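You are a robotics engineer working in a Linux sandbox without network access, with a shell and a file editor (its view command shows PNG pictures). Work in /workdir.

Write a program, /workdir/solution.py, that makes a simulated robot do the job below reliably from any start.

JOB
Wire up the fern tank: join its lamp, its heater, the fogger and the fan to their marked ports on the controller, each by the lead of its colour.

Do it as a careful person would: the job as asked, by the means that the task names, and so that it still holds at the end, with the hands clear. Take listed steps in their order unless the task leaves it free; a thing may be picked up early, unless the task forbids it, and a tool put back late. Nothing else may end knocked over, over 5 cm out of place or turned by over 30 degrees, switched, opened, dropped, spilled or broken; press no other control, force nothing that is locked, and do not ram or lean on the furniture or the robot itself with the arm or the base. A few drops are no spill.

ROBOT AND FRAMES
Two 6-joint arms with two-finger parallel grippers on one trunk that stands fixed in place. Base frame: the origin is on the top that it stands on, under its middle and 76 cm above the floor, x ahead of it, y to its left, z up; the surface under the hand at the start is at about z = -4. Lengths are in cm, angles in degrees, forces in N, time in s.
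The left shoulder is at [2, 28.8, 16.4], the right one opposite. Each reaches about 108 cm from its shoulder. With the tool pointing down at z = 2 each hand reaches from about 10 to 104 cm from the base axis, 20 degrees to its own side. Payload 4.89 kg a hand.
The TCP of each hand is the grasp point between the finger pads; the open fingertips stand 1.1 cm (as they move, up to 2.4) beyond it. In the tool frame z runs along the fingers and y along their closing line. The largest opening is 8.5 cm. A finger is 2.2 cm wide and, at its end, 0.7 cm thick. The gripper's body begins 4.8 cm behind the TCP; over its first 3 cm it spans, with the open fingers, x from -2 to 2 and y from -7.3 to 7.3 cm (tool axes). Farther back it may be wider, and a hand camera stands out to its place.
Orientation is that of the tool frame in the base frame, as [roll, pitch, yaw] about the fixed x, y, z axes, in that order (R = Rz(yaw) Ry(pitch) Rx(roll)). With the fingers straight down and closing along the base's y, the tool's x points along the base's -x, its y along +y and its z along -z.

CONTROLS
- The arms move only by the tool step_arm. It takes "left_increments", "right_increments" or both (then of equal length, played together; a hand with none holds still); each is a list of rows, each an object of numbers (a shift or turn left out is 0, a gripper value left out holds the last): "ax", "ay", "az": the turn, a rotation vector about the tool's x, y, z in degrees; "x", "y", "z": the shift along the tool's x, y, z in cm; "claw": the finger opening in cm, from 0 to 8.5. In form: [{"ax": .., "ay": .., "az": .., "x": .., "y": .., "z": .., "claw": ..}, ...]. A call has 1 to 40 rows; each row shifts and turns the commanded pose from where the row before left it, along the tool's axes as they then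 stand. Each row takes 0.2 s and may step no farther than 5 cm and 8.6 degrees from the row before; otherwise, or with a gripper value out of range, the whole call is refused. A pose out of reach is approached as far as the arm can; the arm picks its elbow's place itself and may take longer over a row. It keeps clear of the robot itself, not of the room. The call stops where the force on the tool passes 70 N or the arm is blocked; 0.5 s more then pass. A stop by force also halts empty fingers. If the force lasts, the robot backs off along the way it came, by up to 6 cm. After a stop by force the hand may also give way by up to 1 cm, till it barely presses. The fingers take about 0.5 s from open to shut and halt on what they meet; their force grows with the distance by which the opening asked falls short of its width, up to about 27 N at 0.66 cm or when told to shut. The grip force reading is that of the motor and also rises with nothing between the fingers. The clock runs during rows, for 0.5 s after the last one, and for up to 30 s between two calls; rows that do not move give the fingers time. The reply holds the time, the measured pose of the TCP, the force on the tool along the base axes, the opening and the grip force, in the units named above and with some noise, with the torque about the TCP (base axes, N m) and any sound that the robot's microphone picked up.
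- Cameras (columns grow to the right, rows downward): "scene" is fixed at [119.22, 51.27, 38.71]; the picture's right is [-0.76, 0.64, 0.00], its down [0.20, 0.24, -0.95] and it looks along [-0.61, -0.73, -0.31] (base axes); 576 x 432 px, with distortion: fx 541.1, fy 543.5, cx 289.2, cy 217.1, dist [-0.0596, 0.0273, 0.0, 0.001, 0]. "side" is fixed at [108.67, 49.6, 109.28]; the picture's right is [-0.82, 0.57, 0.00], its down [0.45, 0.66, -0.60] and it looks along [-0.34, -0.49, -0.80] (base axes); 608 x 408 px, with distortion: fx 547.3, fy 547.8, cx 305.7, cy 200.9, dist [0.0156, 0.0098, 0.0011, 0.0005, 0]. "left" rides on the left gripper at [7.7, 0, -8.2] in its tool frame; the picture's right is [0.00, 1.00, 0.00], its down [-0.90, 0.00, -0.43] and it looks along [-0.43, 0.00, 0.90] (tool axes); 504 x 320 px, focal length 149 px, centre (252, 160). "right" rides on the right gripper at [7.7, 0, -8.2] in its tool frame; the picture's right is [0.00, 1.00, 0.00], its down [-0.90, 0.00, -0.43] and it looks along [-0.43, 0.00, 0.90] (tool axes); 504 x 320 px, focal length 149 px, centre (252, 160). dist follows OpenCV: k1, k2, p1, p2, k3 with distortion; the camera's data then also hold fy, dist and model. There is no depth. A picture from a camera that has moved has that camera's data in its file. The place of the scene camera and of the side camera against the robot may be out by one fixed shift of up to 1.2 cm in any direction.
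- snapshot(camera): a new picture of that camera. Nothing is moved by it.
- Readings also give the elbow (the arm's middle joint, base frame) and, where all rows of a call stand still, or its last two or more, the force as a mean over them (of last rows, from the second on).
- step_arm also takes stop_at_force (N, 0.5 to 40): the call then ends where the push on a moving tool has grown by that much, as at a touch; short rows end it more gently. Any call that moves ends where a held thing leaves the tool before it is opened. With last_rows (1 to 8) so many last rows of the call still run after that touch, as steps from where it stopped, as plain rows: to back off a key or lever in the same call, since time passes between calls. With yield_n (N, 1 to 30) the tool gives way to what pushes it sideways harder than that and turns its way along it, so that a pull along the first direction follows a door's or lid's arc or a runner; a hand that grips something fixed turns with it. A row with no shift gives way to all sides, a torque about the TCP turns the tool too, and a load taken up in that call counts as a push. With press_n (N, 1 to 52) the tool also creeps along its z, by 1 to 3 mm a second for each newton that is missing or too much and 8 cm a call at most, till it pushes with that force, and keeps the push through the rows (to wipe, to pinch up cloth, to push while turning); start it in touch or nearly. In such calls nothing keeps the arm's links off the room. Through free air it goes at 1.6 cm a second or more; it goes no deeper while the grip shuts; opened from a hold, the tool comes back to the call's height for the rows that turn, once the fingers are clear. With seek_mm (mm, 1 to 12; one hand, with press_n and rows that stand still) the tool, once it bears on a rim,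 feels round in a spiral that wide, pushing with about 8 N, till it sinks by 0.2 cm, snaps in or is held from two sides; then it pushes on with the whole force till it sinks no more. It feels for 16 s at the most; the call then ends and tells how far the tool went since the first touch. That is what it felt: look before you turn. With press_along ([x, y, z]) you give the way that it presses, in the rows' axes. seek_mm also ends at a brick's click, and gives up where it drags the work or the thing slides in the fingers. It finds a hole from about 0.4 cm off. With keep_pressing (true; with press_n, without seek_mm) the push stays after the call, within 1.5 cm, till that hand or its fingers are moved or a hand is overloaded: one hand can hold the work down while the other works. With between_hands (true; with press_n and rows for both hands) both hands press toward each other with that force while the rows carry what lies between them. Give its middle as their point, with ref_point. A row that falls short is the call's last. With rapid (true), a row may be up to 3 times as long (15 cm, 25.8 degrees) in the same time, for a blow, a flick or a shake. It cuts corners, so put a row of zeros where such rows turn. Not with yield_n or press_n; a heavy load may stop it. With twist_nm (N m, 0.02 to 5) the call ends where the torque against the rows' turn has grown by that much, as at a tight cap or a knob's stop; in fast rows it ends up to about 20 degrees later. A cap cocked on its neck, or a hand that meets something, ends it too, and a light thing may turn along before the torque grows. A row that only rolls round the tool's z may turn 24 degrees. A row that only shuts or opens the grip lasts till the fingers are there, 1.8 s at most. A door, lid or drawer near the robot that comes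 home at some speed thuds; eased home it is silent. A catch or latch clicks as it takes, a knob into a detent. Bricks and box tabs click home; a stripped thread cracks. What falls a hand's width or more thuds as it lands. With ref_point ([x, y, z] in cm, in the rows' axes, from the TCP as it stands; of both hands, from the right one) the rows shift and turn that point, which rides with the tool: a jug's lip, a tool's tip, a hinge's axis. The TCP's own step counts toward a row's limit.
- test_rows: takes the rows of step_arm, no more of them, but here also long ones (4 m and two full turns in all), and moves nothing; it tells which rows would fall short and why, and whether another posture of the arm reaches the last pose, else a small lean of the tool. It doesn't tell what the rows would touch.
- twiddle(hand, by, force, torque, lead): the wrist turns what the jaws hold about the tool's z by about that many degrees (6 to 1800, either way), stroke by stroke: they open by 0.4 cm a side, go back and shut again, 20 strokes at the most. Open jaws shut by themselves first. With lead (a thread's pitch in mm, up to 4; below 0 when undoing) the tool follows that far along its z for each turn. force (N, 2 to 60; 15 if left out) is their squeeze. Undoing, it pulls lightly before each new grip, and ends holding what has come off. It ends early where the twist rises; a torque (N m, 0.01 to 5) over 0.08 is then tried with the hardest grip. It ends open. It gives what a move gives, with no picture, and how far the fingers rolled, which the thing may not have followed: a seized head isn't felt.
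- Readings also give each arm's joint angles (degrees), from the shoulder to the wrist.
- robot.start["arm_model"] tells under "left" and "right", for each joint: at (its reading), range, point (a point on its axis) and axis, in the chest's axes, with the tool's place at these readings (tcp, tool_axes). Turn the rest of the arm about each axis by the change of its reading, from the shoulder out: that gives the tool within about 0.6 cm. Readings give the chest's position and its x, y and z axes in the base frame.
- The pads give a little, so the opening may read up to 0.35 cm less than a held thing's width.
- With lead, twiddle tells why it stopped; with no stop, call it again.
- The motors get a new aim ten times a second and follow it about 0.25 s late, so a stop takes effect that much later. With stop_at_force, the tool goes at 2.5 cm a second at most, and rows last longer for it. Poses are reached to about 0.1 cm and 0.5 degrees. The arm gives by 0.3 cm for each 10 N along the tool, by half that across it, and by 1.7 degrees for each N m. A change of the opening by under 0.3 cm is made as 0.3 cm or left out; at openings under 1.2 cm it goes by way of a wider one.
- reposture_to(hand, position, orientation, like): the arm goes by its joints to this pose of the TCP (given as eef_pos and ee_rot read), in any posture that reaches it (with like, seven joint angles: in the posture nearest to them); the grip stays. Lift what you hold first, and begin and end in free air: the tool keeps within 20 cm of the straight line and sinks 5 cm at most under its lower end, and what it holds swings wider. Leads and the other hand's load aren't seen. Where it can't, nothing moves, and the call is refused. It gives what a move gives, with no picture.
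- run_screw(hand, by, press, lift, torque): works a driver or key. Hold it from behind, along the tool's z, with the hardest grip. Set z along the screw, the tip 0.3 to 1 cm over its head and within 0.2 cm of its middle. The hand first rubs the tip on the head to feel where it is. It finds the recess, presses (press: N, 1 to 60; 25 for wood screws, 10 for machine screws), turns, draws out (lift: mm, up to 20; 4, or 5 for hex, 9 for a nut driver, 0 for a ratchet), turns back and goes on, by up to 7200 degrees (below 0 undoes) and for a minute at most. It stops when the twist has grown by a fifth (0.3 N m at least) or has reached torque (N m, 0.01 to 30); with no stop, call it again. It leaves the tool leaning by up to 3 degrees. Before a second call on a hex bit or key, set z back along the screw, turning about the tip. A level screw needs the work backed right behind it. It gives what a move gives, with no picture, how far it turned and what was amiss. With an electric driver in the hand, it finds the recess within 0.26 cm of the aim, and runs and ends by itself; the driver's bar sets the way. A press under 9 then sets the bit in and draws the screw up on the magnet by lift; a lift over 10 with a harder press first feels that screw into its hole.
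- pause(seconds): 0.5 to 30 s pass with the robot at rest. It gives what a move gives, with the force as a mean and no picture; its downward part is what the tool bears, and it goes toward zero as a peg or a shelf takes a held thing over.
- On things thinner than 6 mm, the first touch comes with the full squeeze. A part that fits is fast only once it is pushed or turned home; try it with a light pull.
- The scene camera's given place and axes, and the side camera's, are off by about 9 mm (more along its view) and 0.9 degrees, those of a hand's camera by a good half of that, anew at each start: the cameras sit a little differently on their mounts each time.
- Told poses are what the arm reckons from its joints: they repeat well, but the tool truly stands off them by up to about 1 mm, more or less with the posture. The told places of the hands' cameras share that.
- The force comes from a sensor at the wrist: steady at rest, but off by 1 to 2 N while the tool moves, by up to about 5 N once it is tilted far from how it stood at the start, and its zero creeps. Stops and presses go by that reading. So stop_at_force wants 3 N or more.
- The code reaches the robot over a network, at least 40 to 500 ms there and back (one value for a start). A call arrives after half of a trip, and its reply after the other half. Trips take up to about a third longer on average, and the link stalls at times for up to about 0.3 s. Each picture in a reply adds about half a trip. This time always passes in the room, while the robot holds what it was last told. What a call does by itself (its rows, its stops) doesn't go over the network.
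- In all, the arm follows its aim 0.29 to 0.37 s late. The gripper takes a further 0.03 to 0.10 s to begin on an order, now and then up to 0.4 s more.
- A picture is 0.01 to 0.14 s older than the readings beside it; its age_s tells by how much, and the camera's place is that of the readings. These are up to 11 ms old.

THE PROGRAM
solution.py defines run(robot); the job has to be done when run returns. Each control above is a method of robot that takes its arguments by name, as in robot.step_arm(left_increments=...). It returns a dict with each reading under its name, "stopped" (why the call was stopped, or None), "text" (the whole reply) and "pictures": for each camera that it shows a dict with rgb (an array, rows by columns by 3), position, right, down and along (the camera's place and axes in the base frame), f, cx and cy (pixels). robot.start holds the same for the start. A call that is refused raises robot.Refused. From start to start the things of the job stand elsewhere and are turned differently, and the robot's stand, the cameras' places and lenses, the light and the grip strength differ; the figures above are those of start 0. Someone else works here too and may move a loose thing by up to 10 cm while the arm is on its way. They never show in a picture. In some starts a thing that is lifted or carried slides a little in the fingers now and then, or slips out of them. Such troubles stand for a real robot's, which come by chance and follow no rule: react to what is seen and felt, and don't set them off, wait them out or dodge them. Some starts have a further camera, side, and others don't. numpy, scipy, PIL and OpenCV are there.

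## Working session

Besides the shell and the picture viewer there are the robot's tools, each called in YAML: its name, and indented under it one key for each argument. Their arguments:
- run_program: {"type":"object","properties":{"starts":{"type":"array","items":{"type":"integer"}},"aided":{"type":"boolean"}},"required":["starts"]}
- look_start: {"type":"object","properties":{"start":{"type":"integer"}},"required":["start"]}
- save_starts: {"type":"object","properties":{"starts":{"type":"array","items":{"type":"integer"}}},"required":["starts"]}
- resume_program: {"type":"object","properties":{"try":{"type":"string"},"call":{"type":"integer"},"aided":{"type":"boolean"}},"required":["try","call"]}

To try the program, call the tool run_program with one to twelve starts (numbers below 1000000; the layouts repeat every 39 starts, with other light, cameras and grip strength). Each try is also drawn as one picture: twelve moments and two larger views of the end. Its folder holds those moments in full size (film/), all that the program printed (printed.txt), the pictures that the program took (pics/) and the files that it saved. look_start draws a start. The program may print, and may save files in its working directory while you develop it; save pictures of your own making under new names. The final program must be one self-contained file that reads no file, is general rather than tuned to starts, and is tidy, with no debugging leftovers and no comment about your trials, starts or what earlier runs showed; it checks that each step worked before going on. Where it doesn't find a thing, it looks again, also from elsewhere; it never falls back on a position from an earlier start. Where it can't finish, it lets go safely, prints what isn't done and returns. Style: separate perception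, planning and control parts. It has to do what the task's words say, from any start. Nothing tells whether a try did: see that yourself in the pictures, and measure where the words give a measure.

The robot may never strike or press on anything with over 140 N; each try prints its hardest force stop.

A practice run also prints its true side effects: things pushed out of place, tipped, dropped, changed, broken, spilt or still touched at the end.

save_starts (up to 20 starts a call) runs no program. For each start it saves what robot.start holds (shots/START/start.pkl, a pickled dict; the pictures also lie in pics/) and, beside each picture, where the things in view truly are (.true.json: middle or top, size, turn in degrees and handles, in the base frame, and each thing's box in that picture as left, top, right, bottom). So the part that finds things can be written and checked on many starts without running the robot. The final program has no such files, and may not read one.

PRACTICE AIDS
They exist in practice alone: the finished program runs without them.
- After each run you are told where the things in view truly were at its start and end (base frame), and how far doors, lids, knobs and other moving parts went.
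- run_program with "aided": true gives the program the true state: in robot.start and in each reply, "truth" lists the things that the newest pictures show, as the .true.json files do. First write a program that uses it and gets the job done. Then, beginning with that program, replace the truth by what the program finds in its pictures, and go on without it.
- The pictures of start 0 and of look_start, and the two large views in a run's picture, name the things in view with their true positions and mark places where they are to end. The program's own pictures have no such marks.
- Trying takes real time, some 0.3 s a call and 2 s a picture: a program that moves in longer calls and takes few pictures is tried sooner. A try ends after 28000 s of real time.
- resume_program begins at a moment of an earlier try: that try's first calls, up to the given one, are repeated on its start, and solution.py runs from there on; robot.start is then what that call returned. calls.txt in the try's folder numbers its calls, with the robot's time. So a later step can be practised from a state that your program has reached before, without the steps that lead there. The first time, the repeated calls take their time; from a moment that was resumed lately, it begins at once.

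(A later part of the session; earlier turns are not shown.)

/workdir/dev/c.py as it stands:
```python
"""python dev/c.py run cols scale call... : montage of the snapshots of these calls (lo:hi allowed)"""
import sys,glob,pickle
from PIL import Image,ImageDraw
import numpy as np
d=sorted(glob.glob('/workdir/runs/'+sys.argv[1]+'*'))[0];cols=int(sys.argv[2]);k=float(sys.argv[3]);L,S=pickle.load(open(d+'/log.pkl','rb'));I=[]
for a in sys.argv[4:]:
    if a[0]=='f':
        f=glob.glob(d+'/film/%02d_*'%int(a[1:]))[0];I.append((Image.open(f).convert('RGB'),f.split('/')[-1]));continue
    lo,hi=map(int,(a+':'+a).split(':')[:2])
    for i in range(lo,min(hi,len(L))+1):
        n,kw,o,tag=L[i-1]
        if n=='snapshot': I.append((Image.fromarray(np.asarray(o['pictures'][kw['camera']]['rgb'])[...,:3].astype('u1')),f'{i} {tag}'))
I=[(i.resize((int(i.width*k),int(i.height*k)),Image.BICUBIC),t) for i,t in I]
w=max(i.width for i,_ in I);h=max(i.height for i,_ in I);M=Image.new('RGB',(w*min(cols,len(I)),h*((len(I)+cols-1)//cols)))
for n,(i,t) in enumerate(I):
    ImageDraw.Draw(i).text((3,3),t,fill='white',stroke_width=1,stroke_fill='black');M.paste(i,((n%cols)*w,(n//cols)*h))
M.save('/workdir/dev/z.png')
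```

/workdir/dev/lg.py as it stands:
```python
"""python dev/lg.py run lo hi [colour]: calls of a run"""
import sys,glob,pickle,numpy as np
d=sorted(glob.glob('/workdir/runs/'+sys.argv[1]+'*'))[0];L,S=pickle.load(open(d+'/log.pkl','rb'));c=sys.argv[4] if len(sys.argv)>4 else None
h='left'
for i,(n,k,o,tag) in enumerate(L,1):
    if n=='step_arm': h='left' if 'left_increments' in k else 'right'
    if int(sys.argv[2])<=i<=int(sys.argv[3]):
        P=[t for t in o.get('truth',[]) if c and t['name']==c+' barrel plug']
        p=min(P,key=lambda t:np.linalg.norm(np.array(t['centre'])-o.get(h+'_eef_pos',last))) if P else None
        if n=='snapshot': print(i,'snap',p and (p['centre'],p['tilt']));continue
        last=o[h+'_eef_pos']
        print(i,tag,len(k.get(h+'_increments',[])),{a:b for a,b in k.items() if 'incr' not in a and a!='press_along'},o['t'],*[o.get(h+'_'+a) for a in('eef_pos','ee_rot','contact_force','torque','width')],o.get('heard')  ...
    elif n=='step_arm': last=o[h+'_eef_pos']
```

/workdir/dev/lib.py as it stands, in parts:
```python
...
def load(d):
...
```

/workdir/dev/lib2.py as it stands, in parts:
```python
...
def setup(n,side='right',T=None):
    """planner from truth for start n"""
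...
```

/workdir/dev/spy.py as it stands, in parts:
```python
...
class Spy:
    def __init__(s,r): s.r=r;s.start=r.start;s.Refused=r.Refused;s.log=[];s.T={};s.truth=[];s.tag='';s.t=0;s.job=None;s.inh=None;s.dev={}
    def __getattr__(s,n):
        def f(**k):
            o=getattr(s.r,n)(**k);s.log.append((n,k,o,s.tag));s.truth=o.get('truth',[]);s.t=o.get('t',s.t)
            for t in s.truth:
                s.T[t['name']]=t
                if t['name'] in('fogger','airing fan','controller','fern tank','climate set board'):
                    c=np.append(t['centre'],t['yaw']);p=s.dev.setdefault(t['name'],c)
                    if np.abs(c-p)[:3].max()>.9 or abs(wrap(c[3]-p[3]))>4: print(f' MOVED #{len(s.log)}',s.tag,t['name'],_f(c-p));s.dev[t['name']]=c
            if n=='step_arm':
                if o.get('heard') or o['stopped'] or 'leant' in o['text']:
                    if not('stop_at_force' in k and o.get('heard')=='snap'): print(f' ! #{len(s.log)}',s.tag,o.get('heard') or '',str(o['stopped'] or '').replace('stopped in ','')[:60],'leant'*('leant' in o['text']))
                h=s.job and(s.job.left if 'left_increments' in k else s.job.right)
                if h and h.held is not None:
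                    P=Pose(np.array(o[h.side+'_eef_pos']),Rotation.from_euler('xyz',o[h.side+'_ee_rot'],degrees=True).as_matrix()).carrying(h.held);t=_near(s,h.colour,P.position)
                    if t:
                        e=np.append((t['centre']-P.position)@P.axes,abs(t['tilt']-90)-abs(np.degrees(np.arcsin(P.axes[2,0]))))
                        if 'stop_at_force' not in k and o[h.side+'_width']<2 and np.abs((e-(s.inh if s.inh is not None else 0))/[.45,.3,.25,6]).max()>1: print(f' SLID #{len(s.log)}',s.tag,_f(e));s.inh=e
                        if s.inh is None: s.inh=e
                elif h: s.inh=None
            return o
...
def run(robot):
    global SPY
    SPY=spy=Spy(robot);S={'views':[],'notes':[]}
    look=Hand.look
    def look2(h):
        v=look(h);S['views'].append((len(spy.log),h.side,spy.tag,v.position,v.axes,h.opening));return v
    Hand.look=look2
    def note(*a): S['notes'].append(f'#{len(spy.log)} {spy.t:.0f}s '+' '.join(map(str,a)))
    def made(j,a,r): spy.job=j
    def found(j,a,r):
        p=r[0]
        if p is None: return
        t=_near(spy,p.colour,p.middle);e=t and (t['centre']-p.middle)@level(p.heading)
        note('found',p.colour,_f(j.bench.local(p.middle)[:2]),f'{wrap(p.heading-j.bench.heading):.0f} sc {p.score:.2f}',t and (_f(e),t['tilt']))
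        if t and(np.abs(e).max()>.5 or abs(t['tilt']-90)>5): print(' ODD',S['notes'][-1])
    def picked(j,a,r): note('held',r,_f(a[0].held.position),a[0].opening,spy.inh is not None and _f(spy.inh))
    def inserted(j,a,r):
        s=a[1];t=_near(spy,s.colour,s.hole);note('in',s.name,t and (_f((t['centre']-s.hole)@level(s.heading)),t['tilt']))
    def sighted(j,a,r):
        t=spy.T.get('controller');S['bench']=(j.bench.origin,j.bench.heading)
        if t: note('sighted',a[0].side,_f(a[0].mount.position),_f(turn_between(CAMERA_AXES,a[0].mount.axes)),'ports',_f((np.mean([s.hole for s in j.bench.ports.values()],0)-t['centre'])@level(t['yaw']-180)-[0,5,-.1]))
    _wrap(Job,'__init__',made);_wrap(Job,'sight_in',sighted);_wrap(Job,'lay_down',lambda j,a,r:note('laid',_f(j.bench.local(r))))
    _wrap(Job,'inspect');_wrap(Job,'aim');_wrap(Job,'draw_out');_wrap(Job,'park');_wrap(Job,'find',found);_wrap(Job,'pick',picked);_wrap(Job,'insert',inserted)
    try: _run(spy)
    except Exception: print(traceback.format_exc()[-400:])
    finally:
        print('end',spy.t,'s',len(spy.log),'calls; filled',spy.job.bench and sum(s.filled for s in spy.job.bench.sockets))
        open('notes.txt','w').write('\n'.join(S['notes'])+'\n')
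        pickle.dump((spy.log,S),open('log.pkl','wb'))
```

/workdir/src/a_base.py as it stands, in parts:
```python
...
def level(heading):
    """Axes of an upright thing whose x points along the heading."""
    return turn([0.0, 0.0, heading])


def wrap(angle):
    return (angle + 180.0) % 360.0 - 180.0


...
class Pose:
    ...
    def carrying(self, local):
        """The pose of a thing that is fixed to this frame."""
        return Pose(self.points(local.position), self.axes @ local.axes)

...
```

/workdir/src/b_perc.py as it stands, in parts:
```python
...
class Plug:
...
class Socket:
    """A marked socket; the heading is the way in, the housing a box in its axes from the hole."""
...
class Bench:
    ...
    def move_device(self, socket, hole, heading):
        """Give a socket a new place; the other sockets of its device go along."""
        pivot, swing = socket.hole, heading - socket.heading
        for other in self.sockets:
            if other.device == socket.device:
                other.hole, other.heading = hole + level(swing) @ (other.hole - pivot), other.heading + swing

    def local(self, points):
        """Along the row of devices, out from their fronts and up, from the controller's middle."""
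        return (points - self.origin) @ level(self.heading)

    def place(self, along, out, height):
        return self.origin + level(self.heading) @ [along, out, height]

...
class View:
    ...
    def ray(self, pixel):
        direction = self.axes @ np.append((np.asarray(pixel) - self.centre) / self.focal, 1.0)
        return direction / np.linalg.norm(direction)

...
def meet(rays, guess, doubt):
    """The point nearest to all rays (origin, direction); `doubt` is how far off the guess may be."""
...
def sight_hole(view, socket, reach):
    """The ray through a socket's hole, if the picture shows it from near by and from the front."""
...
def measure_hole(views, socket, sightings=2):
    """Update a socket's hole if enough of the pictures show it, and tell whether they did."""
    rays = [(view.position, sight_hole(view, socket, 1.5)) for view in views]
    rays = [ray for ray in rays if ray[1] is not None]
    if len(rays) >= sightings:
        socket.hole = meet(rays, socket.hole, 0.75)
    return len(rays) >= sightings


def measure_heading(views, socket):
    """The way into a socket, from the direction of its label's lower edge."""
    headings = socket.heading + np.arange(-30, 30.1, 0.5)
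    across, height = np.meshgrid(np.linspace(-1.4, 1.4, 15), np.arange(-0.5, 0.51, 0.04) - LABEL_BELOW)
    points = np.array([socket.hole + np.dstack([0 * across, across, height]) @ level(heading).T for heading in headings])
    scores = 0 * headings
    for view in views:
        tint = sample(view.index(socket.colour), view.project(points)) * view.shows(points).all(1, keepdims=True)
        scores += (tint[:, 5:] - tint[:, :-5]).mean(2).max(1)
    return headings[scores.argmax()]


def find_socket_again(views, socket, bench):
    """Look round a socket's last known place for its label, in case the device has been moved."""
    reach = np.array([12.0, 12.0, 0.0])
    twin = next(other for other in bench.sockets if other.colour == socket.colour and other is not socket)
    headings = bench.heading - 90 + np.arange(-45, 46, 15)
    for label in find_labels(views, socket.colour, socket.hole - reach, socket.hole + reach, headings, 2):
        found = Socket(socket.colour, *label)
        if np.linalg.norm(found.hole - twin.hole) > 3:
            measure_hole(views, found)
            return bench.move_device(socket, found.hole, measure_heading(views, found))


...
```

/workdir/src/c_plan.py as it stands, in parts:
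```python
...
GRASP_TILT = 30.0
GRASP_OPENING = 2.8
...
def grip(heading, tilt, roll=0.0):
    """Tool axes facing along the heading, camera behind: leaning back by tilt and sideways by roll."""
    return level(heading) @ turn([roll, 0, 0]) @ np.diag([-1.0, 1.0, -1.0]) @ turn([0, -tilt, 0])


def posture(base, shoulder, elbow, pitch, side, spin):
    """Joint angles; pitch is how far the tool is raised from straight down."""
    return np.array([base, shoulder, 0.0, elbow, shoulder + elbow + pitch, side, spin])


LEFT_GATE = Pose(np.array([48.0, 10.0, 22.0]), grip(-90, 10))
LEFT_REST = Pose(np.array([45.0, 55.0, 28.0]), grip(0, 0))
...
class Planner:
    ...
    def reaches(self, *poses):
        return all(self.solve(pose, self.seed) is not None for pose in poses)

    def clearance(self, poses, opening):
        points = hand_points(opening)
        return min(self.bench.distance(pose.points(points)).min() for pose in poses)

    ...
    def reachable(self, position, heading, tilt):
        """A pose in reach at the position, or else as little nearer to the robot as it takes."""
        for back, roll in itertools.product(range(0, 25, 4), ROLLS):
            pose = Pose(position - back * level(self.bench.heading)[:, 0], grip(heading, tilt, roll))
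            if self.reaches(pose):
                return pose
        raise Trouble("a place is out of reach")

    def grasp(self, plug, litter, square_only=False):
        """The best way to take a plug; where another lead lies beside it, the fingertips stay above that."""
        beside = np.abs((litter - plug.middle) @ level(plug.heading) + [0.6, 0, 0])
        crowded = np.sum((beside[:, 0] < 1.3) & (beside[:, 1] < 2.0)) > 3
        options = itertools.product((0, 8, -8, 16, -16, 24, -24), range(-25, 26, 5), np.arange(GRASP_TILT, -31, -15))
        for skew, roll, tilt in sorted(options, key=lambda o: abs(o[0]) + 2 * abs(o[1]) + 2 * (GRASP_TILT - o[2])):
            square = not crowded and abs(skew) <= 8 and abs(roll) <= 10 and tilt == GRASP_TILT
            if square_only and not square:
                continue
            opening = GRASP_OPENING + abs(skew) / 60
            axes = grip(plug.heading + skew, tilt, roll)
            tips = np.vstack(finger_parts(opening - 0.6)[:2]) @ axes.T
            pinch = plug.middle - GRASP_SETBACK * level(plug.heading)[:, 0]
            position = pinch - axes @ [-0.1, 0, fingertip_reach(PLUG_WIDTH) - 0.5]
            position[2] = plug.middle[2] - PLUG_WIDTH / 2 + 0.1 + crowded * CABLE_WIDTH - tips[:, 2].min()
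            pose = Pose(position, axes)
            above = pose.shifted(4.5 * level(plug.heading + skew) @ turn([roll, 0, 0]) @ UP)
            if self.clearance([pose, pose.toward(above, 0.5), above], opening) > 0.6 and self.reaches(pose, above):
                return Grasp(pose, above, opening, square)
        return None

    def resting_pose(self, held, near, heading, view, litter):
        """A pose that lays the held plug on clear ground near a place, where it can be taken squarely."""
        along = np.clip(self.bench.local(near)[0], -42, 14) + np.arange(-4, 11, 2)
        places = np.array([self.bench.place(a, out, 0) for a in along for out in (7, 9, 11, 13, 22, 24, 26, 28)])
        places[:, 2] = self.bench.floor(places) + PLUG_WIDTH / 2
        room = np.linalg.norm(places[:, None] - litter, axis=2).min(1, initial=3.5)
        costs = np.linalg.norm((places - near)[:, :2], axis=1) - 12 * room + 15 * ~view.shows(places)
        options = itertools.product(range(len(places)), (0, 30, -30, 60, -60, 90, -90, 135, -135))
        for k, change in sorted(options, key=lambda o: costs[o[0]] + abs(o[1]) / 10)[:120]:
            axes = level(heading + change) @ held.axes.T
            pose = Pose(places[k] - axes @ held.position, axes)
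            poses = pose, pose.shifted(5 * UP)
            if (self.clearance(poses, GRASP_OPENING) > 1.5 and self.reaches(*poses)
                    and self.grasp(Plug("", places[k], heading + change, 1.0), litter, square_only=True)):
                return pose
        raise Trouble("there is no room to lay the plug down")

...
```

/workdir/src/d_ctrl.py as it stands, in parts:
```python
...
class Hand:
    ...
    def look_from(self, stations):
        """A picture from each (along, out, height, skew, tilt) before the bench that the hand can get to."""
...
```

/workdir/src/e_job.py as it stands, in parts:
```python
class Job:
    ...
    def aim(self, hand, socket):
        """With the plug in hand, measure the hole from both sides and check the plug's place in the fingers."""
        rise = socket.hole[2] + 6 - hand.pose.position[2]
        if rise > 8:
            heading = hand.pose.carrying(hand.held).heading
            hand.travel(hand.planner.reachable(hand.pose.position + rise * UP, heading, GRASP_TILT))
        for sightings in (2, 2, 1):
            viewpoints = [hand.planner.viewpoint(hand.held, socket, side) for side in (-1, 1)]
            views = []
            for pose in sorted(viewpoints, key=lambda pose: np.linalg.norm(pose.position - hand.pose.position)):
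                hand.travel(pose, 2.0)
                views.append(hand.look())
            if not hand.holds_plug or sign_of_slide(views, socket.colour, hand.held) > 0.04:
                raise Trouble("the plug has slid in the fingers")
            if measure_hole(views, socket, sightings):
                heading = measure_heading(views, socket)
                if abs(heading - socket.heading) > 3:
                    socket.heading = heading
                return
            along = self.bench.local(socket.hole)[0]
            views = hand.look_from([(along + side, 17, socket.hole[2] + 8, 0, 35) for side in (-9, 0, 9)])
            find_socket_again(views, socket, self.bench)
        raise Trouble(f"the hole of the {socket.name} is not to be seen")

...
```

View /workdir/dev/z.png

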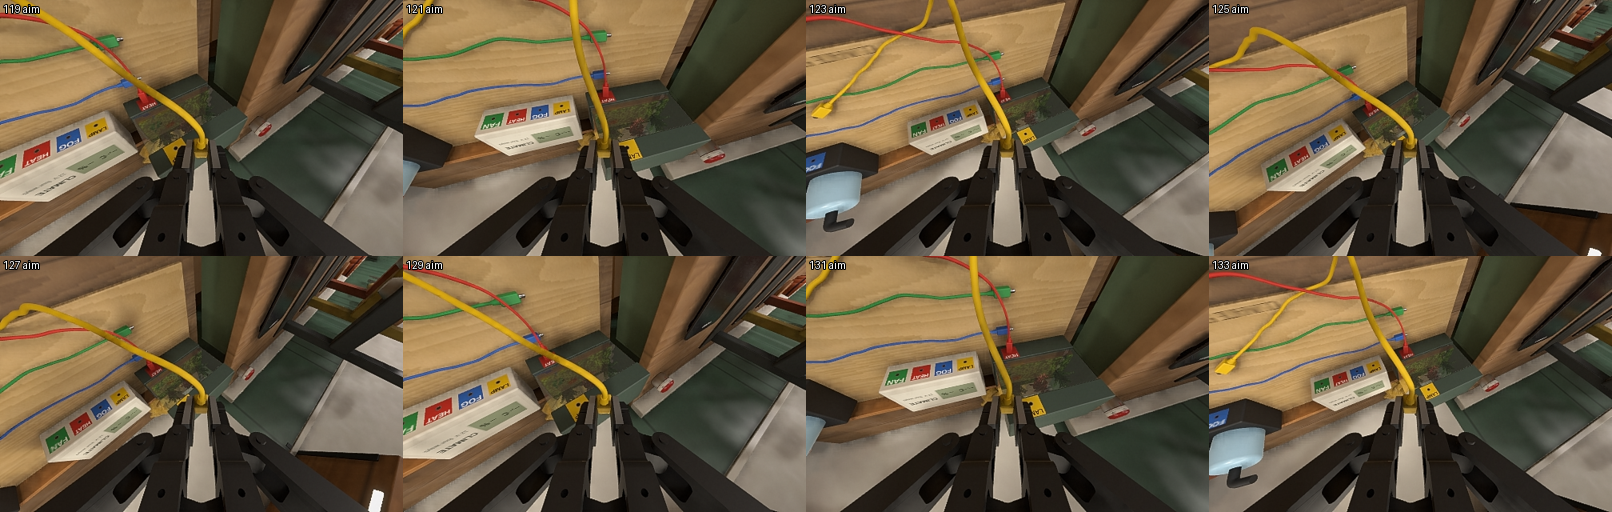

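```bash
cd /workdir; python dev/c.py 032_start21 4 0.8 155:163 536:544 ; cat dev/lib2.py; python dev/lg.py 032_start21 556 563 yellow | cut -c1-250
```

```text
import sys,pickle,glob,json
import numpy as np
from PIL import Image,ImageDraw
for f in sorted(glob.glob('/workdir/src/[a-e]_*.py')): exec(open(f).read())
np.set_printoptions(precision=2,suppress=True,linewidth=170)
def toolpose(pic):
    A=np.array([pic['right'],pic['down'],pic['along']]).T@CAMERA_AXES.T
    return Pose(np.array(pic['position'])-A@CAMERA_PLACE,A)
def mk(pic,mount,w):
    return View(pic,toolpose(pic),mount if isinstance(mount,Pose) else Pose(*mount),w)
def loadrun(r):
    """shots: list of dict(call,side,tag,pic,w,truth,mount)"""
    d=sorted(glob.glob('/workdir/runs/'+r+'*'))[0];L,S=pickle.load(open(d+'/log.pkl','rb'));out=[];w={};T={}
    M={v[0]:v for v in S['views']}
    for i,(n,k,o,tag) in enumerate(L,1):
        for h in('left','right'):
            if h+'_width' in o: w[h]=o[h+'_width']
        for t in o.get('truth',[]): T.setdefault(t['name'],t)
        if n=='snapshot' and k['camera'] in w:
            h=k['camera'];pic=o['pictures'][h];e=dict(call=i,side=h,tag=tag,pic=pic,w=w[h],truth=o.get('truth',[]),mount=None)
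            if i in M:
                t=toolpose(pic);e['mount']=(t.axes.T@(M[i][3]-t.position),t.axes.T@M[i][4])
            out.append(e)
    return out,T
def draw(view,box,k,pts=(),gamma=1,lines=()):
    x0,y0,x1,y1=box=[int(v) for v in box]
    a=Image.fromarray((255*(view.rgb/255)**gamma).astype('u1')).crop(box).resize(((x1-x0)*k,(y1-y0)*k),Image.BICUBIC);d=ImageDraw.Draw(a)
    for u,v in pts: X,Y=(u-x0+.5)*k,(v-y0+.5)*k;d.ellipse([X-1,Y-1,X+1,Y+1],fill='magenta')
    for L in lines: d.line([((u-x0+.5)*k,(v-y0+.5)*k) for u,v in L],fill='cyan')
    return a
def sheet(ims,cols=3,out='/workdir/dev/z.png'):
    w=max(i.width for i in ims);h=max(i.height for i in ims)
    M=Image.new('RGB',(w*cols,h*((len(ims)+cols-1)//cols)))
    for k,i in enumerate(ims): M.paste(i,((k%cols)*w,(k//cols)*h))
    M.save(out)
def true_holes(T):
    H={}
    def at(n,a,z): t=T[n];R=level(t['yaw']-180);return np.append((np.array(t['centre'])+R@[a,5,0])[:2],z)
    for c,a in zip(('green','red','blue','yellow'),(-6.75,-2.25,2.25,6.75)): H[c,'port']=at('controller',a,.4)
    H['red','in']=at('fern tank',-5.5,-.4);H['yellow','in']=at('fern tank',-5.5,13);H['blue','in']=at('fogger',0,0.);H['green','in']=at('airing fan',0,0.)
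    return H
def setup(n,side='right',T=None):
    """planner from truth for start n"""
    st=pickle.load(open(f'/workdir/shots/{n}/start.pkl','rb'))
    J=json.load(open(glob.glob(f'/workdir/shots/{n}/pics/*scene.true.json')[0]))['things'];b=[t for t in J if t['name']=='climate set board'][0]
    yaw=b['yaw']%360-180;P=lambda a,z:np.append((np.array(b['centre'])+level(yaw)@[a,-3,0])[:2],z)
    lab={c:[Socket(c,P(8+a,.4),-90),Socket(c,P(*d),-90)] for c,a,d in(('yellow',6.75,(25,13)),('red',-2.25,(25,-.4)),('blue',2.25,(-20,0)),('green',-6.75,(-32.5,0)))}
    B=Bench(lab);K=Kinematics(st['arm_model'][side],np.array(st['chest position']),ELBOW_CEILING if side=='right' else np.inf)
    return Planner(K,B,posture(24,56,48,0,90,114) if side=='right' else np.array([20,45,0,70,115,80,-60.])),B
556 pick 5 {} 852.0 [87.12, -13.68, 4.29] [179.6, 29.6, 94.4] [-0.6, 1.4, 1.6] [-0.04, -0.09, 0.02] 2.79    ([87.0, -14.9, -2.3], 87)
557 pick 1 {} 853.4 [87.1, -13.68, 4.28] [179.6, 29.6, 94.3] [-0.9, 1.4, 1.3] [-0.06, -0.14, 0.05] 3.19    ([87.0, -14.9, -2.3], 87)
558 snap ([87.0, -14.9, -2.3], 87)
559 pick 5 {} 855.4 [86.99, -13.68, 0.61] [179.8, 30.4, 95.3] [-1.2, 0.9, 1.7] [0.02, -0.15, 0.08] 3.19    ([87.0, -14.9, -2.3], 87)
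560 pick 5 {'stop_at_force': 5.0} 857.1 [87.05, -13.69, -0.26] [-179.8, 30.0, 95.5] [-0.6, 0.0, 1.6] [0.12, -0.08, 0.02] 3.19    ([87.0, -14.9, -2.3], 87)
561 pick 1 {} 858.2 [87.06, -13.69, -0.25] [-179.8, 30.1, 95.5] [-1.3, 0.8, 3.3] [-0.02, -0.14, 0.05] 1.32    ([87.2, -15.0, -2.3], 89)
562 pick 5 {} 859.9 [87.04, -13.67, 4.16] [-179.8, 30.0, 95.5] [-1.1, 1.4, 0.9] [-0.05, -0.16, 0.02] 1.32    ([87.2, -15.0, 2.1], 89)
563 lay_down 5 {} 861.5 [87.28, -10.86, 7.08] [179.8, 15.0, 95.4] [-0.3, 0.3, 0.4] [-0.01, -0.09, -0.01] 1.32    ([87.3, -11.6, 4.7], 74)
```

View /workdir/dev/z.png

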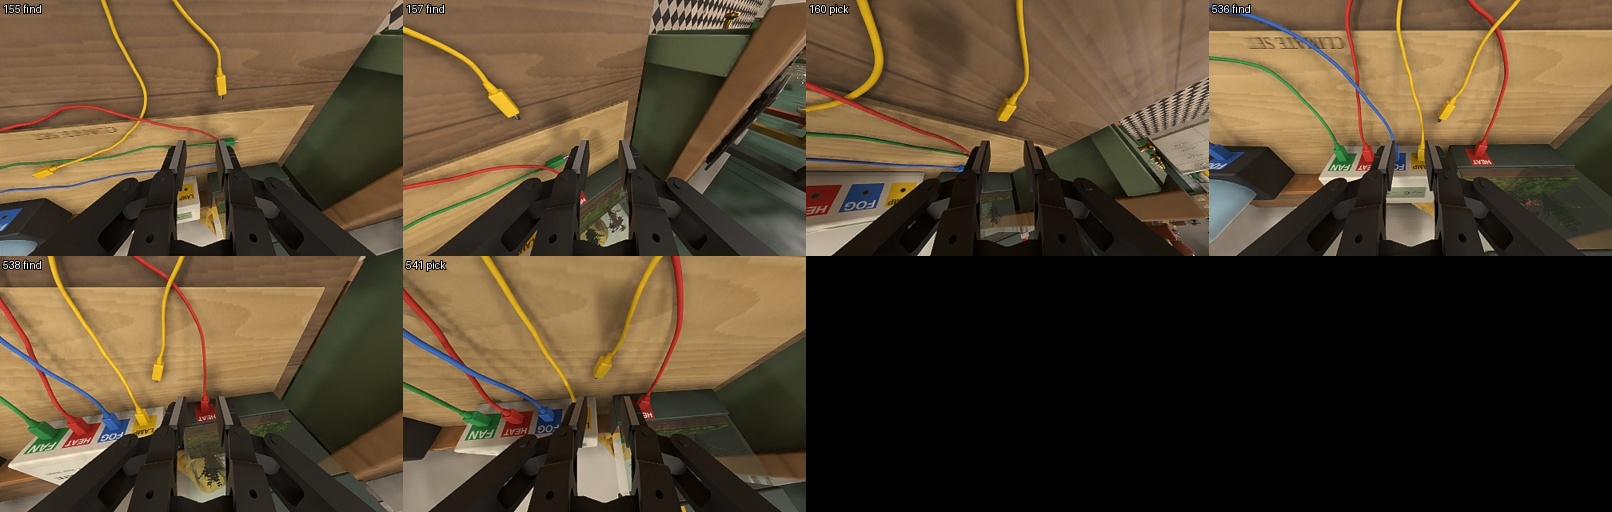

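```bash
cd /workdir; cat > dev/skews.py <<'EOF'
import glob,pickle,re,numpy as np
from scipy.spatial.transform import Rotation as R
rows=[]
for d in sorted(glob.glob('runs/02[3-9]*')+glob.glob('runs/03*')):
    try: L,S=pickle.load(open(d+'/log.pkl','rb'))
    except Exception: continue
    P=open(d+'/printed.txt').read()
    for n in S['notes']:
        m=re.match(r'#(\d+) \d+s held (\w+) (\S+) (\S+) (\S+)',n)
        if not m or m[5]=='False': continue
        i=int(m[1]);o=L[i-3][2];k=L[i-3][1];h='left' if 'left_increments' in k else 'right'
        if h+'_width' not in o: continue
        A=R.from_euler('xyz',o[h+'_ee_rot'],degrees=True).as_matrix()
        roll=np.degrees(np.arcsin(A[2,1]));tilt=np.degrees(np.arcsin(-A[2,0]))
        e=np.array(m[5].split(','),float)
        rows.append((d[5:],i,h,m[2],o[h+'_width'],roll,tilt,float(m[4]),e))
for r in rows:
    if r[3]=='False' and e[0]>-.6: print(r[0],r[1],r[2],'open %.2f roll %.0f tilt %.0f w %.2f'%r[4:8],r[8])
EOF
python dev/skews.py | awk '{print}' | sort -k5,5 -k7,7n | head -90
```

```text
(no output)
```

```bash
cd /workdir; sed -i 's/and e\[0\]>-.6/and r[8][0]>-.6/' dev/skews.py; python dev/skews.py | sort -k5,5n -k7,7n | head -90
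```

```text
023_start15 218 left open 1.31 roll -0 tilt 30 w 1.31 [ 0.   0.   0.1 -5.2]
023_start15 235 left open 1.31 roll -0 tilt 30 w 1.31 [ 0.1  0.1  0.1 -2.2]
024_start5 110 left open 2.75 roll -0 tilt 30 w 1.32 [ 0.1 -0.  -0.   1. ]
024_start5 94 left open 2.75 roll -0 tilt 30 w 1.32 [ 0.2 -0.  -0.  -0. ]
030_start30 94 left open 2.75 roll -0 tilt 30 w 1.32 [ 0.1 -0.   0.1  0.7]
023_start15 75 right open 2.76 roll 0 tilt 30 w 1.31 [-0.3  0.   0.   0. ]
027_start4 94 left open 2.76 roll -0 tilt 30 w 1.33 [ 0.2 -0.   0.  -0.5]
030_start33 94 left open 2.76 roll -0 tilt 30 w 1.33 [ 0.1  0.1 -0.  -0.3]
028_start14 74 right open 2.76 roll 5 tilt 30 w 1.32 [-0.3 -0.   0.3  9. ]
032_start18 812 right open 2.76 roll 5 tilt -0 w 1.29 [-0.1  0.   0.1  1.7]
023_start11 75 right open 2.77 roll 0 tilt 30 w 1.32 [-0.3  0.  -0.   0. ]
024_start3 98 left open 2.77 roll 0 tilt 30 w 1.29 [ 0.4 -0.   0.   1. ]
023_start0 71 right open 2.79 roll -0 tilt 30 w 1.33 [ 0.2 -0.  -0.1 -0.3]
023_start2 71 right open 2.79 roll 0 tilt 30 w 1.32 [ 0.  -0.   0.1  0.5]
031_start21 103 left open 2.79 roll -0 tilt 30 w 1.32 [-0.1  0.   0.  -0.3]
032_start21 292 left open 2.79 roll 0 tilt 30 w 1.32 [ 0.1  0.  -0.  -0. ]
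032_start21 218 right open 2.79 roll 5 tilt 30 w 1.32 [-0.1  0.   0.1 -1.2]
032_start21 686 right open 2.79 roll 5 tilt 30 w 1.32 [ 0.  -0.   0.1 -0.7]
027_start6 98 left open 2.80 roll 0 tilt 30 w 1.31 [ 0.3  0.   0.1 -0. ]
028_start9 100 right open 2.80 roll -0 tilt 30 w 1.32 [0.6 0.  0.  0.4]
028_start9 70 right open 2.80 roll 0 tilt 30 w 1.32 [-0.2  0.1  0.2  7. ]
030_start38 94 left open 2.80 roll -0 tilt 30 w 1.32 [ 0.3  0.1 -0.   1. ]
028_start7 265 left open 2.81 roll 0 tilt 30 w 1.36 [-0.1  0.   0.3  5.6]
030_start37 95 left open 2.81 roll -0 tilt 30 w 1.33 [ 0.1 -0.   0.  -0. ]
028_start7 355 left open 2.81 roll 20 tilt 28 w 1.40 [ 0.3 -0.2 -0.  -1.7]
024_start12 98 left open 2.83 roll -0 tilt 30 w 1.32 [ 0.2 -0.1  0.  -0. ]
024_start26 98 left open 2.83 roll 0 tilt 30 w 1.27 [ 0.5  0.   0.  -0. ]
032_start18 274 left open 2.83 roll -0 tilt 30 w 1.31 [ 0.2 -0.   0.  -0.3]
024_start16 98 left open 2.84 roll -0 tilt 30 w 1.33 [ 0.2  0.   0.  -0.4]
027_start13 100 left open 2.84 roll -0 tilt 30 w 1.32 [0.2 0.  0.1 0.9]
028_start9 159 left open 2.84 roll -0 tilt 30 w 1.32 [ 0.5 -0.   0.1 -0. ]
027_start31 98 left open 2.85 roll -0 tilt 30 w 1.29 [ 0.  -0.   0.  -0.4]
030_start35 98 left open 2.85 roll -0 tilt 30 w 1.31 [-0.1 -0.   0.  -0. ]
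027_start27 173 left open 2.87 roll 15 tilt 29 w 1.36 [ 0.2 -0.1 -0.1 -1.2]
023_start0 192 left open 2.89 roll 15 tilt 29 w 1.36 [ 0.  -0.1  0.1  1.9]
024_start3 190 left open 2.89 roll 15 tilt 29 w 1.37 [ 0.3 -0.1 -0.  -1.7]
024_start5 202 left open 2.95 roll 15 tilt 29 w 1.35 [ 0.1 -0.1  0.1 -2. ]
030_start38 187 left open 2.96 roll 10 tilt 30 w 1.32 [ 0.4 -0.1 -0.  -4.3]
032_start21 395 left open 2.96 roll 15 tilt 29 w 1.36 [ 0.2 -0.2 -0.  -6.3]
023_start15 198 left open 2.97 roll 10 tilt 30 w 1.31 [-0.2 -0.  -0.   2.8]
027_start19 179 left open 2.97 roll 15 tilt 29 w 1.36 [ 0.2 -0.1 -0.  -1.4]
032_start18 416 left open 2.97 roll 15 tilt 29 w 1.36 [ 0.1 -0.2 -0.1 -2. ]
024_start26 190 left open 3.00 roll 15 tilt 29 w 1.35 [ 0.3 -0.1 -0.  -1.3]
027_start6 191 left open 3.01 roll 10 tilt 30 w 1.31 [ 0.3 -0.   0.1 -3.9]
031_start18 1205 right open 3.08 roll 5 tilt 30 w 1.31 [ 0.1 -0.   0.1 -1.5]
028_start9 254 left open 3.08 roll 20 tilt 28 w 1.40 [ 0.4 -0.2 -0.  -2.3]
032_start18 606 right open 3.15 roll -0 tilt 30 w 1.31 [ 0.3 -0.   0.   0.9]
032_start18 714 right open 3.15 roll 0 tilt 30 w 1.31 [0.3 0.  0.1 3. ]
032_start18 765 right open 3.15 roll -0 tilt 30 w 1.31 [0.  0.  0.  0.9]
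032_start18 555 right open 3.15 roll 5 tilt 30 w 1.29 [ 0.3  0.   0.1 -1.1]
032_start18 572 right open 3.15 roll 5 tilt 30 w 1.31 [ 0.4 -0.   0.  -0. ]
032_start18 159 right open 3.15 roll 10 tilt 29 w 1.36 [-0.  -0.1  0.1 -1.8]
028_start10 196 left open 3.16 roll 10 tilt 29 w 1.36 [ 0.  -0.1  0.1 -4. ]
030_start37 188 left open 3.16 roll 10 tilt 30 w 1.33 [ 0.3 -0.1  0.  -3.7]
023_start11 196 left open 3.17 roll 5 tilt 30 w 1.32 [ 0.3  0.  -0.   3.5]
032_start21 100 right open 3.19 roll -15 tilt 29 w 1.41 [ 0.2  0.2  0.  -1.3]
032_start21 562 right open 3.19 roll -0 tilt 30 w 1.32 [0.1 0.  0.  0.8]
032_start21 579 right open 3.19 roll 0 tilt 30 w 1.32 [ 0.2 -0.1  0.   0.9]
032_start21 703 right open 3.19 roll -0 tilt 30 w 1.32 [0.3 0.  0.  0.7]
032_start21 720 right open 3.19 roll -0 tilt 30 w 1.32 [ 0.1 -0.   0.1  2.3]
032_start21 737 right open 3.19 roll 0 tilt 30 w 1.28 [-0.1 -0.1  0.   1.9]
032_start21 545 right open 3.19 roll 5 tilt 30 w 1.32 [ 0.2 -0.   0.1 -1.1]
032_start21 670 right open 3.19 roll 5 tilt 30 w 1.32 [ 0.   0.   0.1 -1.8]
024_start12 210 left open 3.19 roll 10 tilt 29 w 1.32 [ 0.1 -0.1  0.  -3.9]
030_start33 185 left open 3.19 roll 10 tilt 29 w 1.33 [ 0.2  0.   0.  -4.1]
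032_start21 164 right open 3.19 roll 10 tilt 30 w 1.32 [ 0.1 -0.1 -0.  -3.2]
032_start21 185 right open 3.19 roll 10 tilt 29 w 1.36 [ 0.1 -0.1  0.  -4.3]
032_start21 494 right open 3.19 roll 15 tilt 29 w 1.41 [ 0.3 -0.2 -0.1 -4.9]
027_start31 189 left open 3.20 roll 5 tilt 30 w 1.33 [ 0.2 -0.   0.  -2.2]
030_start35 194 left open 3.20 roll 5 tilt 30 w 1.31 [ 0.1 -0.1  0.  -0.2]
032_start18 193 right open 3.20 roll 5 tilt 30 w 1.31 [ 0.3 -0.   0.  -2.2]
032_start18 538 right open 3.20 roll 5 tilt 30 w 1.31 [ 0.   0.   0.1 -0.7]
032_start18 680 right open 3.20 roll 5 tilt 30 w 1.31 [ 0.3 -0.   0.1  0.7]
032_start18 697 right open 3.20 roll 5 tilt 30 w 1.31 [ 0.3 -0.   0.  -0.4]
032_start18 748 right open 3.20 roll 5 tilt 30 w 1.31 [ 0.7 -0.1  0.  -1.8]
024_start16 190 left open 3.20 roll 10 tilt 30 w 1.37 [-0.  -0.  -0.  -4.3]
027_start13 195 left open 3.20 roll 10 tilt 30 w 1.40 [ 0.2 -0.1 -0.  -1.4]
027_start4 185 left open 3.20 roll 10 tilt 29 w 1.35 [ 0.1 -0.1  0.  -3.4]
030_start7 169 left open 3.20 roll 10 tilt 29 w 1.31 [ 0.3 -0.   0.1 -2.9]
032_start18 176 right open 3.20 roll 10 tilt 29 w 1.31 [ 0.3 -0.   0.1 -2.8]
023_start2 192 left open 3.21 roll 10 tilt 29 w 1.35 [ 0.1 -0.1  0.   4.7]
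030_start30 185 left open 3.21 roll 10 tilt 29 w 1.35 [ 0.2 -0.1  0.  -4. ]
032_start21 511 right open 3.23 roll 5 tilt 30 w 1.32 [ 0.3 -0.   0.1  1.7]
```

```bash
cd /workdir; cp -r src old/src_032; python - <<'EOF'
import re
def sub(f,a,b):
    s=open(f).read();assert s.count(a)==1,(f,a,s.count(a));open(f,'w').write(s.replace(a,b))
sub('src/b_perc.py','''    """Update a socket's hole if enough of the pictures show it, and tell whether they did."""
    rays = [(view.position, sight_hole(view, socket, 1.5)) for view in views]
    rays = [ray for ray in rays if ray[1] is not None]
    if len(rays) >= sightings:
        socket.hole = meet(rays, socket.hole, 0.75)
    return len(rays) >= sightings
''','''    """Where a socket's hole is, if enough of the pictures show it; else None."""
    rays = [(view.position, sight_hole(view, socket, 1.5)) for view in views]
    rays = [ray for ray in rays if ray[1] is not None]
    return meet(rays, socket.hole, 0.75) if len(rays) >= sightings else None
''')
sub('src/b_perc.py','''def measure_heading(views, socket):
    """The way into a socket, from the direction of its label's lower edge."""''','''def measure_heading(views, socket):
    """The way into a socket, from the direction of its label's lower edge; a small change is taken for noise."""''')
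sub('src/b_perc.py','''    return headings[scores.argmax()]
''','''    best = headings[scores.argmax()]
    return best if abs(best - socket.heading) > 3 else socket.heading
''')
sub('src/b_perc.py','''            measure_hole(views, found)
            return bench.move_device(socket, found.hole, measure_heading(views, found))
''','''            hole = measure_hole(views, found)
            found.hole = found.hole if hole is None else hole
            bench.move_device(socket, found.hole, measure_heading(views, found))
            return
''')
sub('src/e_job.py','''        for sightings in (2, 2, 1):''','''        for sightings in (2, 2, 2, 1):''')
sub('src/e_job.py','''            if measure_hole(views, socket, sightings):
                heading = measure_heading(views, socket)
                if abs(heading - socket.heading) > 3:
                    socket.heading = heading
                return
            along = self.bench.local(socket.hole)[0]
            views = hand.look_from([(along + side, 17, socket.hole[2] + 8, 0, 35) for side in (-9, 0, 9)])
            find_socket_again(views, socket, self.bench)
''','''            expected, hole = socket.hole, measure_hole(views, socket, sightings)
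            if hole is None:
                along = self.bench.local(expected)[0]
                views = hand.look_from([(along + side, 16, expected[2] + 10, 0, 45) for side in (-9, 0, 9)])
                find_socket_again(views, socket, self.bench)
                continue
            self.bench.move_device(socket, hole, measure_heading(views, Socket(socket.colour, hole, socket.heading)))
            if np.linalg.norm(hole - expected) < 1.2:
                return
''')
sub('src/c_plan.py','''        options = itertools.product((0, 8, -8, 16, -16, 24, -24), range(-25, 26, 5), np.arange(GRASP_TILT, -31, -15))
        for skew, roll, tilt in sorted(options, key=lambda o: abs(o[0]) + 2 * abs(o[1]) + 2 * (GRASP_TILT - o[2])):
            square = not crowded and abs(skew) <= 8 and abs(roll) <= 10 and tilt == GRASP_TILT
            if square_only and not square:
                continue
''','''        for skew, roll, tilt in GRASP_ANGLES:
            square = not crowded and is_square(skew, roll, tilt)
            if square_only and not square:
                break
''')
sub('src/c_plan.py','''def posture(base''','''def is_square(skew, roll, tilt):
    return tilt == GRASP_TILT and abs(roll) <= (10 if abs(skew) <= 8 else 5)


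def posture(base''')
sub('src/c_plan.py','''LEFT_GATE = ''','''# Skew, roll and tilt of the hand against a plug, best first.
GRASP_ANGLES = sorted(itertools.product((0, 8, -8, 16, -16, 24, -24), range(-25, 26, 5), np.arange(GRASP_TILT, -31, -15)),
                      key=lambda a: (not is_square(*a), abs(a[0]) + 2 * abs(a[1]) + 2 * (GRASP_TILT - a[2])))

LEFT_GATE = ''')
sub('src/c_plan.py','''            if (self.clearance(poses, GRASP_OPENING) > 1.5 and self.reaches(*poses)
                    and self.grasp(Plug("", places[k], heading + change, 1.0), litter, square_only=True)):
''','''            sprung = [Plug("", places[k], heading + change + spring, 1.0) for spring in (-24, 24)]
            if (self.clearance(poses, GRASP_OPENING) > 1.5 and self.reaches(*poses)
                    and all(self.grasp(plug, litter, square_only=True) for plug in sprung)):
''')
sub('src/c_plan.py','''where it can be taken squarely."""''','''where it can be taken squarely
        even if its lead springs back a little."""''')
EOF
sed -i 's/"""A pose that lays the held plug on clear ground near a place, where it can be taken squarely/"""A pose that lays the held plug on clear ground near a place, to be taken squarely even if it springs round."""/; /^        even if its lead springs back a little."""$/d' src/c_plan.py; grep -n "def resting_pose" -A4 src/c_plan.py
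cat > dev/t_wide.py <<'EOF'
exec(open('/workdir/dev/lib2.py').read())
import time
for n in (0,1,2,3,4,5,6,7,9,10,11,12,13,14,15,16,17,18,19,21,26,27,30):
    try: P,B=setup(n)
    except Exception as e: print(n,'no shot');continue
    out=[]
    for c in ('red','yellow'):
        s=B.inlets[c];a=B.local(s.hole)[0]
        for side in (-9,0,9):
            try:
                g=P.reachable(B.place(a+side,16,s.hole[2]+10),B.heading-90,45);out.append('%.0f/%.0f'%(a+side-B.local(g.position)[0],np.degrees(np.arcsin(g.axes[2,1]))))
            except Trouble: out.append('x')
    # resting pose for the right hand
    class V:
        def shows(s,p): return np.ones(len(p),bool)
    held=Pose(np.array([-.1,0,2.5]),grip(0,30).T@level(0));t=time.time();r=[]
    for near,h in (((22,11),0),((14,10),-90),((12,13),-110),((20,8),-60)):
        try:
            p=P.resting_pose(held,B.place(*near,0),B.heading+h,V(),np.zeros((0,3)));q=p.carrying(held);r.append('%.0f,%.0f,%.0f'%(*B.local(q.position)[:2],wrap(q.heading-B.heading)))
        except Trouble: r.append('x')
    print(n,*out,'|',*r,'%.1fs'%(time.time()-t))
EOF
python dev/t_wide.py
```

```text
184:    def resting_pose(self, held, near, heading, view, litter):
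185-        """A pose that lays the held plug on clear ground near a place, to be taken squarely even if it springs round."""
186-        along = np.clip(self.bench.local(near)[0], -42, 14) + np.arange(-4, 11, 2)
187-        places = np.array([self.bench.place(a, out, 0) for a in along for out in (7, 9, 11, 13, 22, 24, 26, 28)])
188-        places[:, 2] = self.bench.floor(places) + PLUG_WIDTH / 2
0 0/20 4/35 12/40 0/30 4/45 16/35 | 22,11,0 14,9,-60 10,11,-80 18,7,-60 0.7s
1 0/25 4/45 16/35 0/35 8/40 16/40 | 22,11,0 14,9,-60 12,13,-50 20,7,-30 0.6s
2 0/20 4/40 12/45 0/30 8/35 16/40 | 22,11,0 14,9,-60 10,11,-80 20,7,-30 0.6s
3 0/5 0/30 8/35 0/15 0/40 8/45 | 22,11,0 14,9,-90 12,13,-80 20,9,-60 0.3s
4 0/20 4/35 12/40 0/30 4/45 16/35 | 22,11,0 14,9,-60 10,11,-80 18,7,-60 0.7s
5 0/30 4/45 16/35 0/40 8/40 16/45 | 22,11,0 14,9,-60 12,13,-50 20,7,-30 0.7s
6 -0/25 4/40 12/45 -0/35 8/40 16/40 | 22,11,0 14,9,-60 12,13,-50 20,7,-30 0.6s
7 0/20 4/40 12/45 0/30 8/35 16/40 | 22,11,0 14,9,-60 10,11,-80 20,7,-30 0.6s
9 0/25 4/45 16/30 0/35 8/40 16/40 | 22,11,0 14,9,-60 12,13,-50 20,7,-30 0.6s
10 -0/25 4/45 12/45 -0/35 8/40 16/40 | 22,11,0 14,9,-60 12,13,-50 20,7,-30 0.6s
11 -0/25 4/45 16/35 -0/35 8/40 16/45 | 22,11,0 14,9,-60 12,13,-50 20,7,-30 0.6s
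12 0/0 0/20 4/40 0/10 0/30 8/35 | 22,11,0 14,9,-90 10,11,-110 20,7,-60 0.2s
13 0/0 0/25 4/45 0/10 0/35 8/40 | 22,11,0 14,9,-90 10,11,-110 20,7,-60 0.3s
14 -0/30 4/45 16/35 -0/40 8/40 16/45 | 22,11,0 14,9,-60 12,13,-50 20,7,-30 0.7s
15 -0/15 0/40 8/45 -0/25 4/35 12/40 | 22,11,0 12,9,-90 12,13,-80 20,9,-60 0.4s
16 no shot
17 0/25 4/45 16/35 0/35 8/40 16/40 | 22,11,0 14,9,-60 12,13,-50 20,7,-30 0.6s
18 0/20 4/35 12/40 0/30 4/45 16/35 | 22,11,0 14,9,-60 10,11,-80 20,7,-30 0.6s
19 0/20 4/35 12/35 0/30 4/40 12/45 | 22,11,0 12,7,-90 12,11,-80 18,7,-60 0.6s
21 -0/25 4/40 12/45 -0/35 8/40 16/40 | 22,11,0 14,9,-60 12,13,-50 20,7,-30 0.6s
26 0/0 0/25 4/40 0/10 0/35 8/35 | 22,11,0 14,9,-90 10,11,-110 20,7,-60 0.2s
27 -0/10 0/40 8/40 -0/25 4/35 12/40 | 22,11,0 12,9,-90 12,13,-80 20,9,-60 0.5s
30 0/20 4/35 12/40 0/30 4/45 12/45 | 22,11,0 14,9,-60 10,13,-80 18,7,-60 0.6s
```

```bash
cd /workdir; sed -i 's/for side in (-9, 0, 9)\]/for side in (-11, -3, 9)]/' src/e_job.py; sed -i "s/print(f' SLID #{len(s.log)}',s.tag,_f(e));s.inh=e/s.inh=e;s.slid.append(f'SLID #{len(s.log)} {s.tag} {_f(e)}')/; s/s.inh=None;s.dev={}/s.inh=None;s.dev={};s.slid=[]/; s/S={'views':\[\],'notes':\[\]}/S={'views':[],'notes':spy.slid}/" dev/spy.py; dev/mkf "SEED=0;P_DROP=0;P_MOVE=0;P_SLIDE=0;P_LEAD=0;DEV={'fogger':[-6,2,5],'heater':[0,3,0],'lamp':[-5,2,6],'fan':[5,-1,-10],\"controller's heater port\":[4,-1,6]}"; python -c "import solution"
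```

```text
(no output)
```

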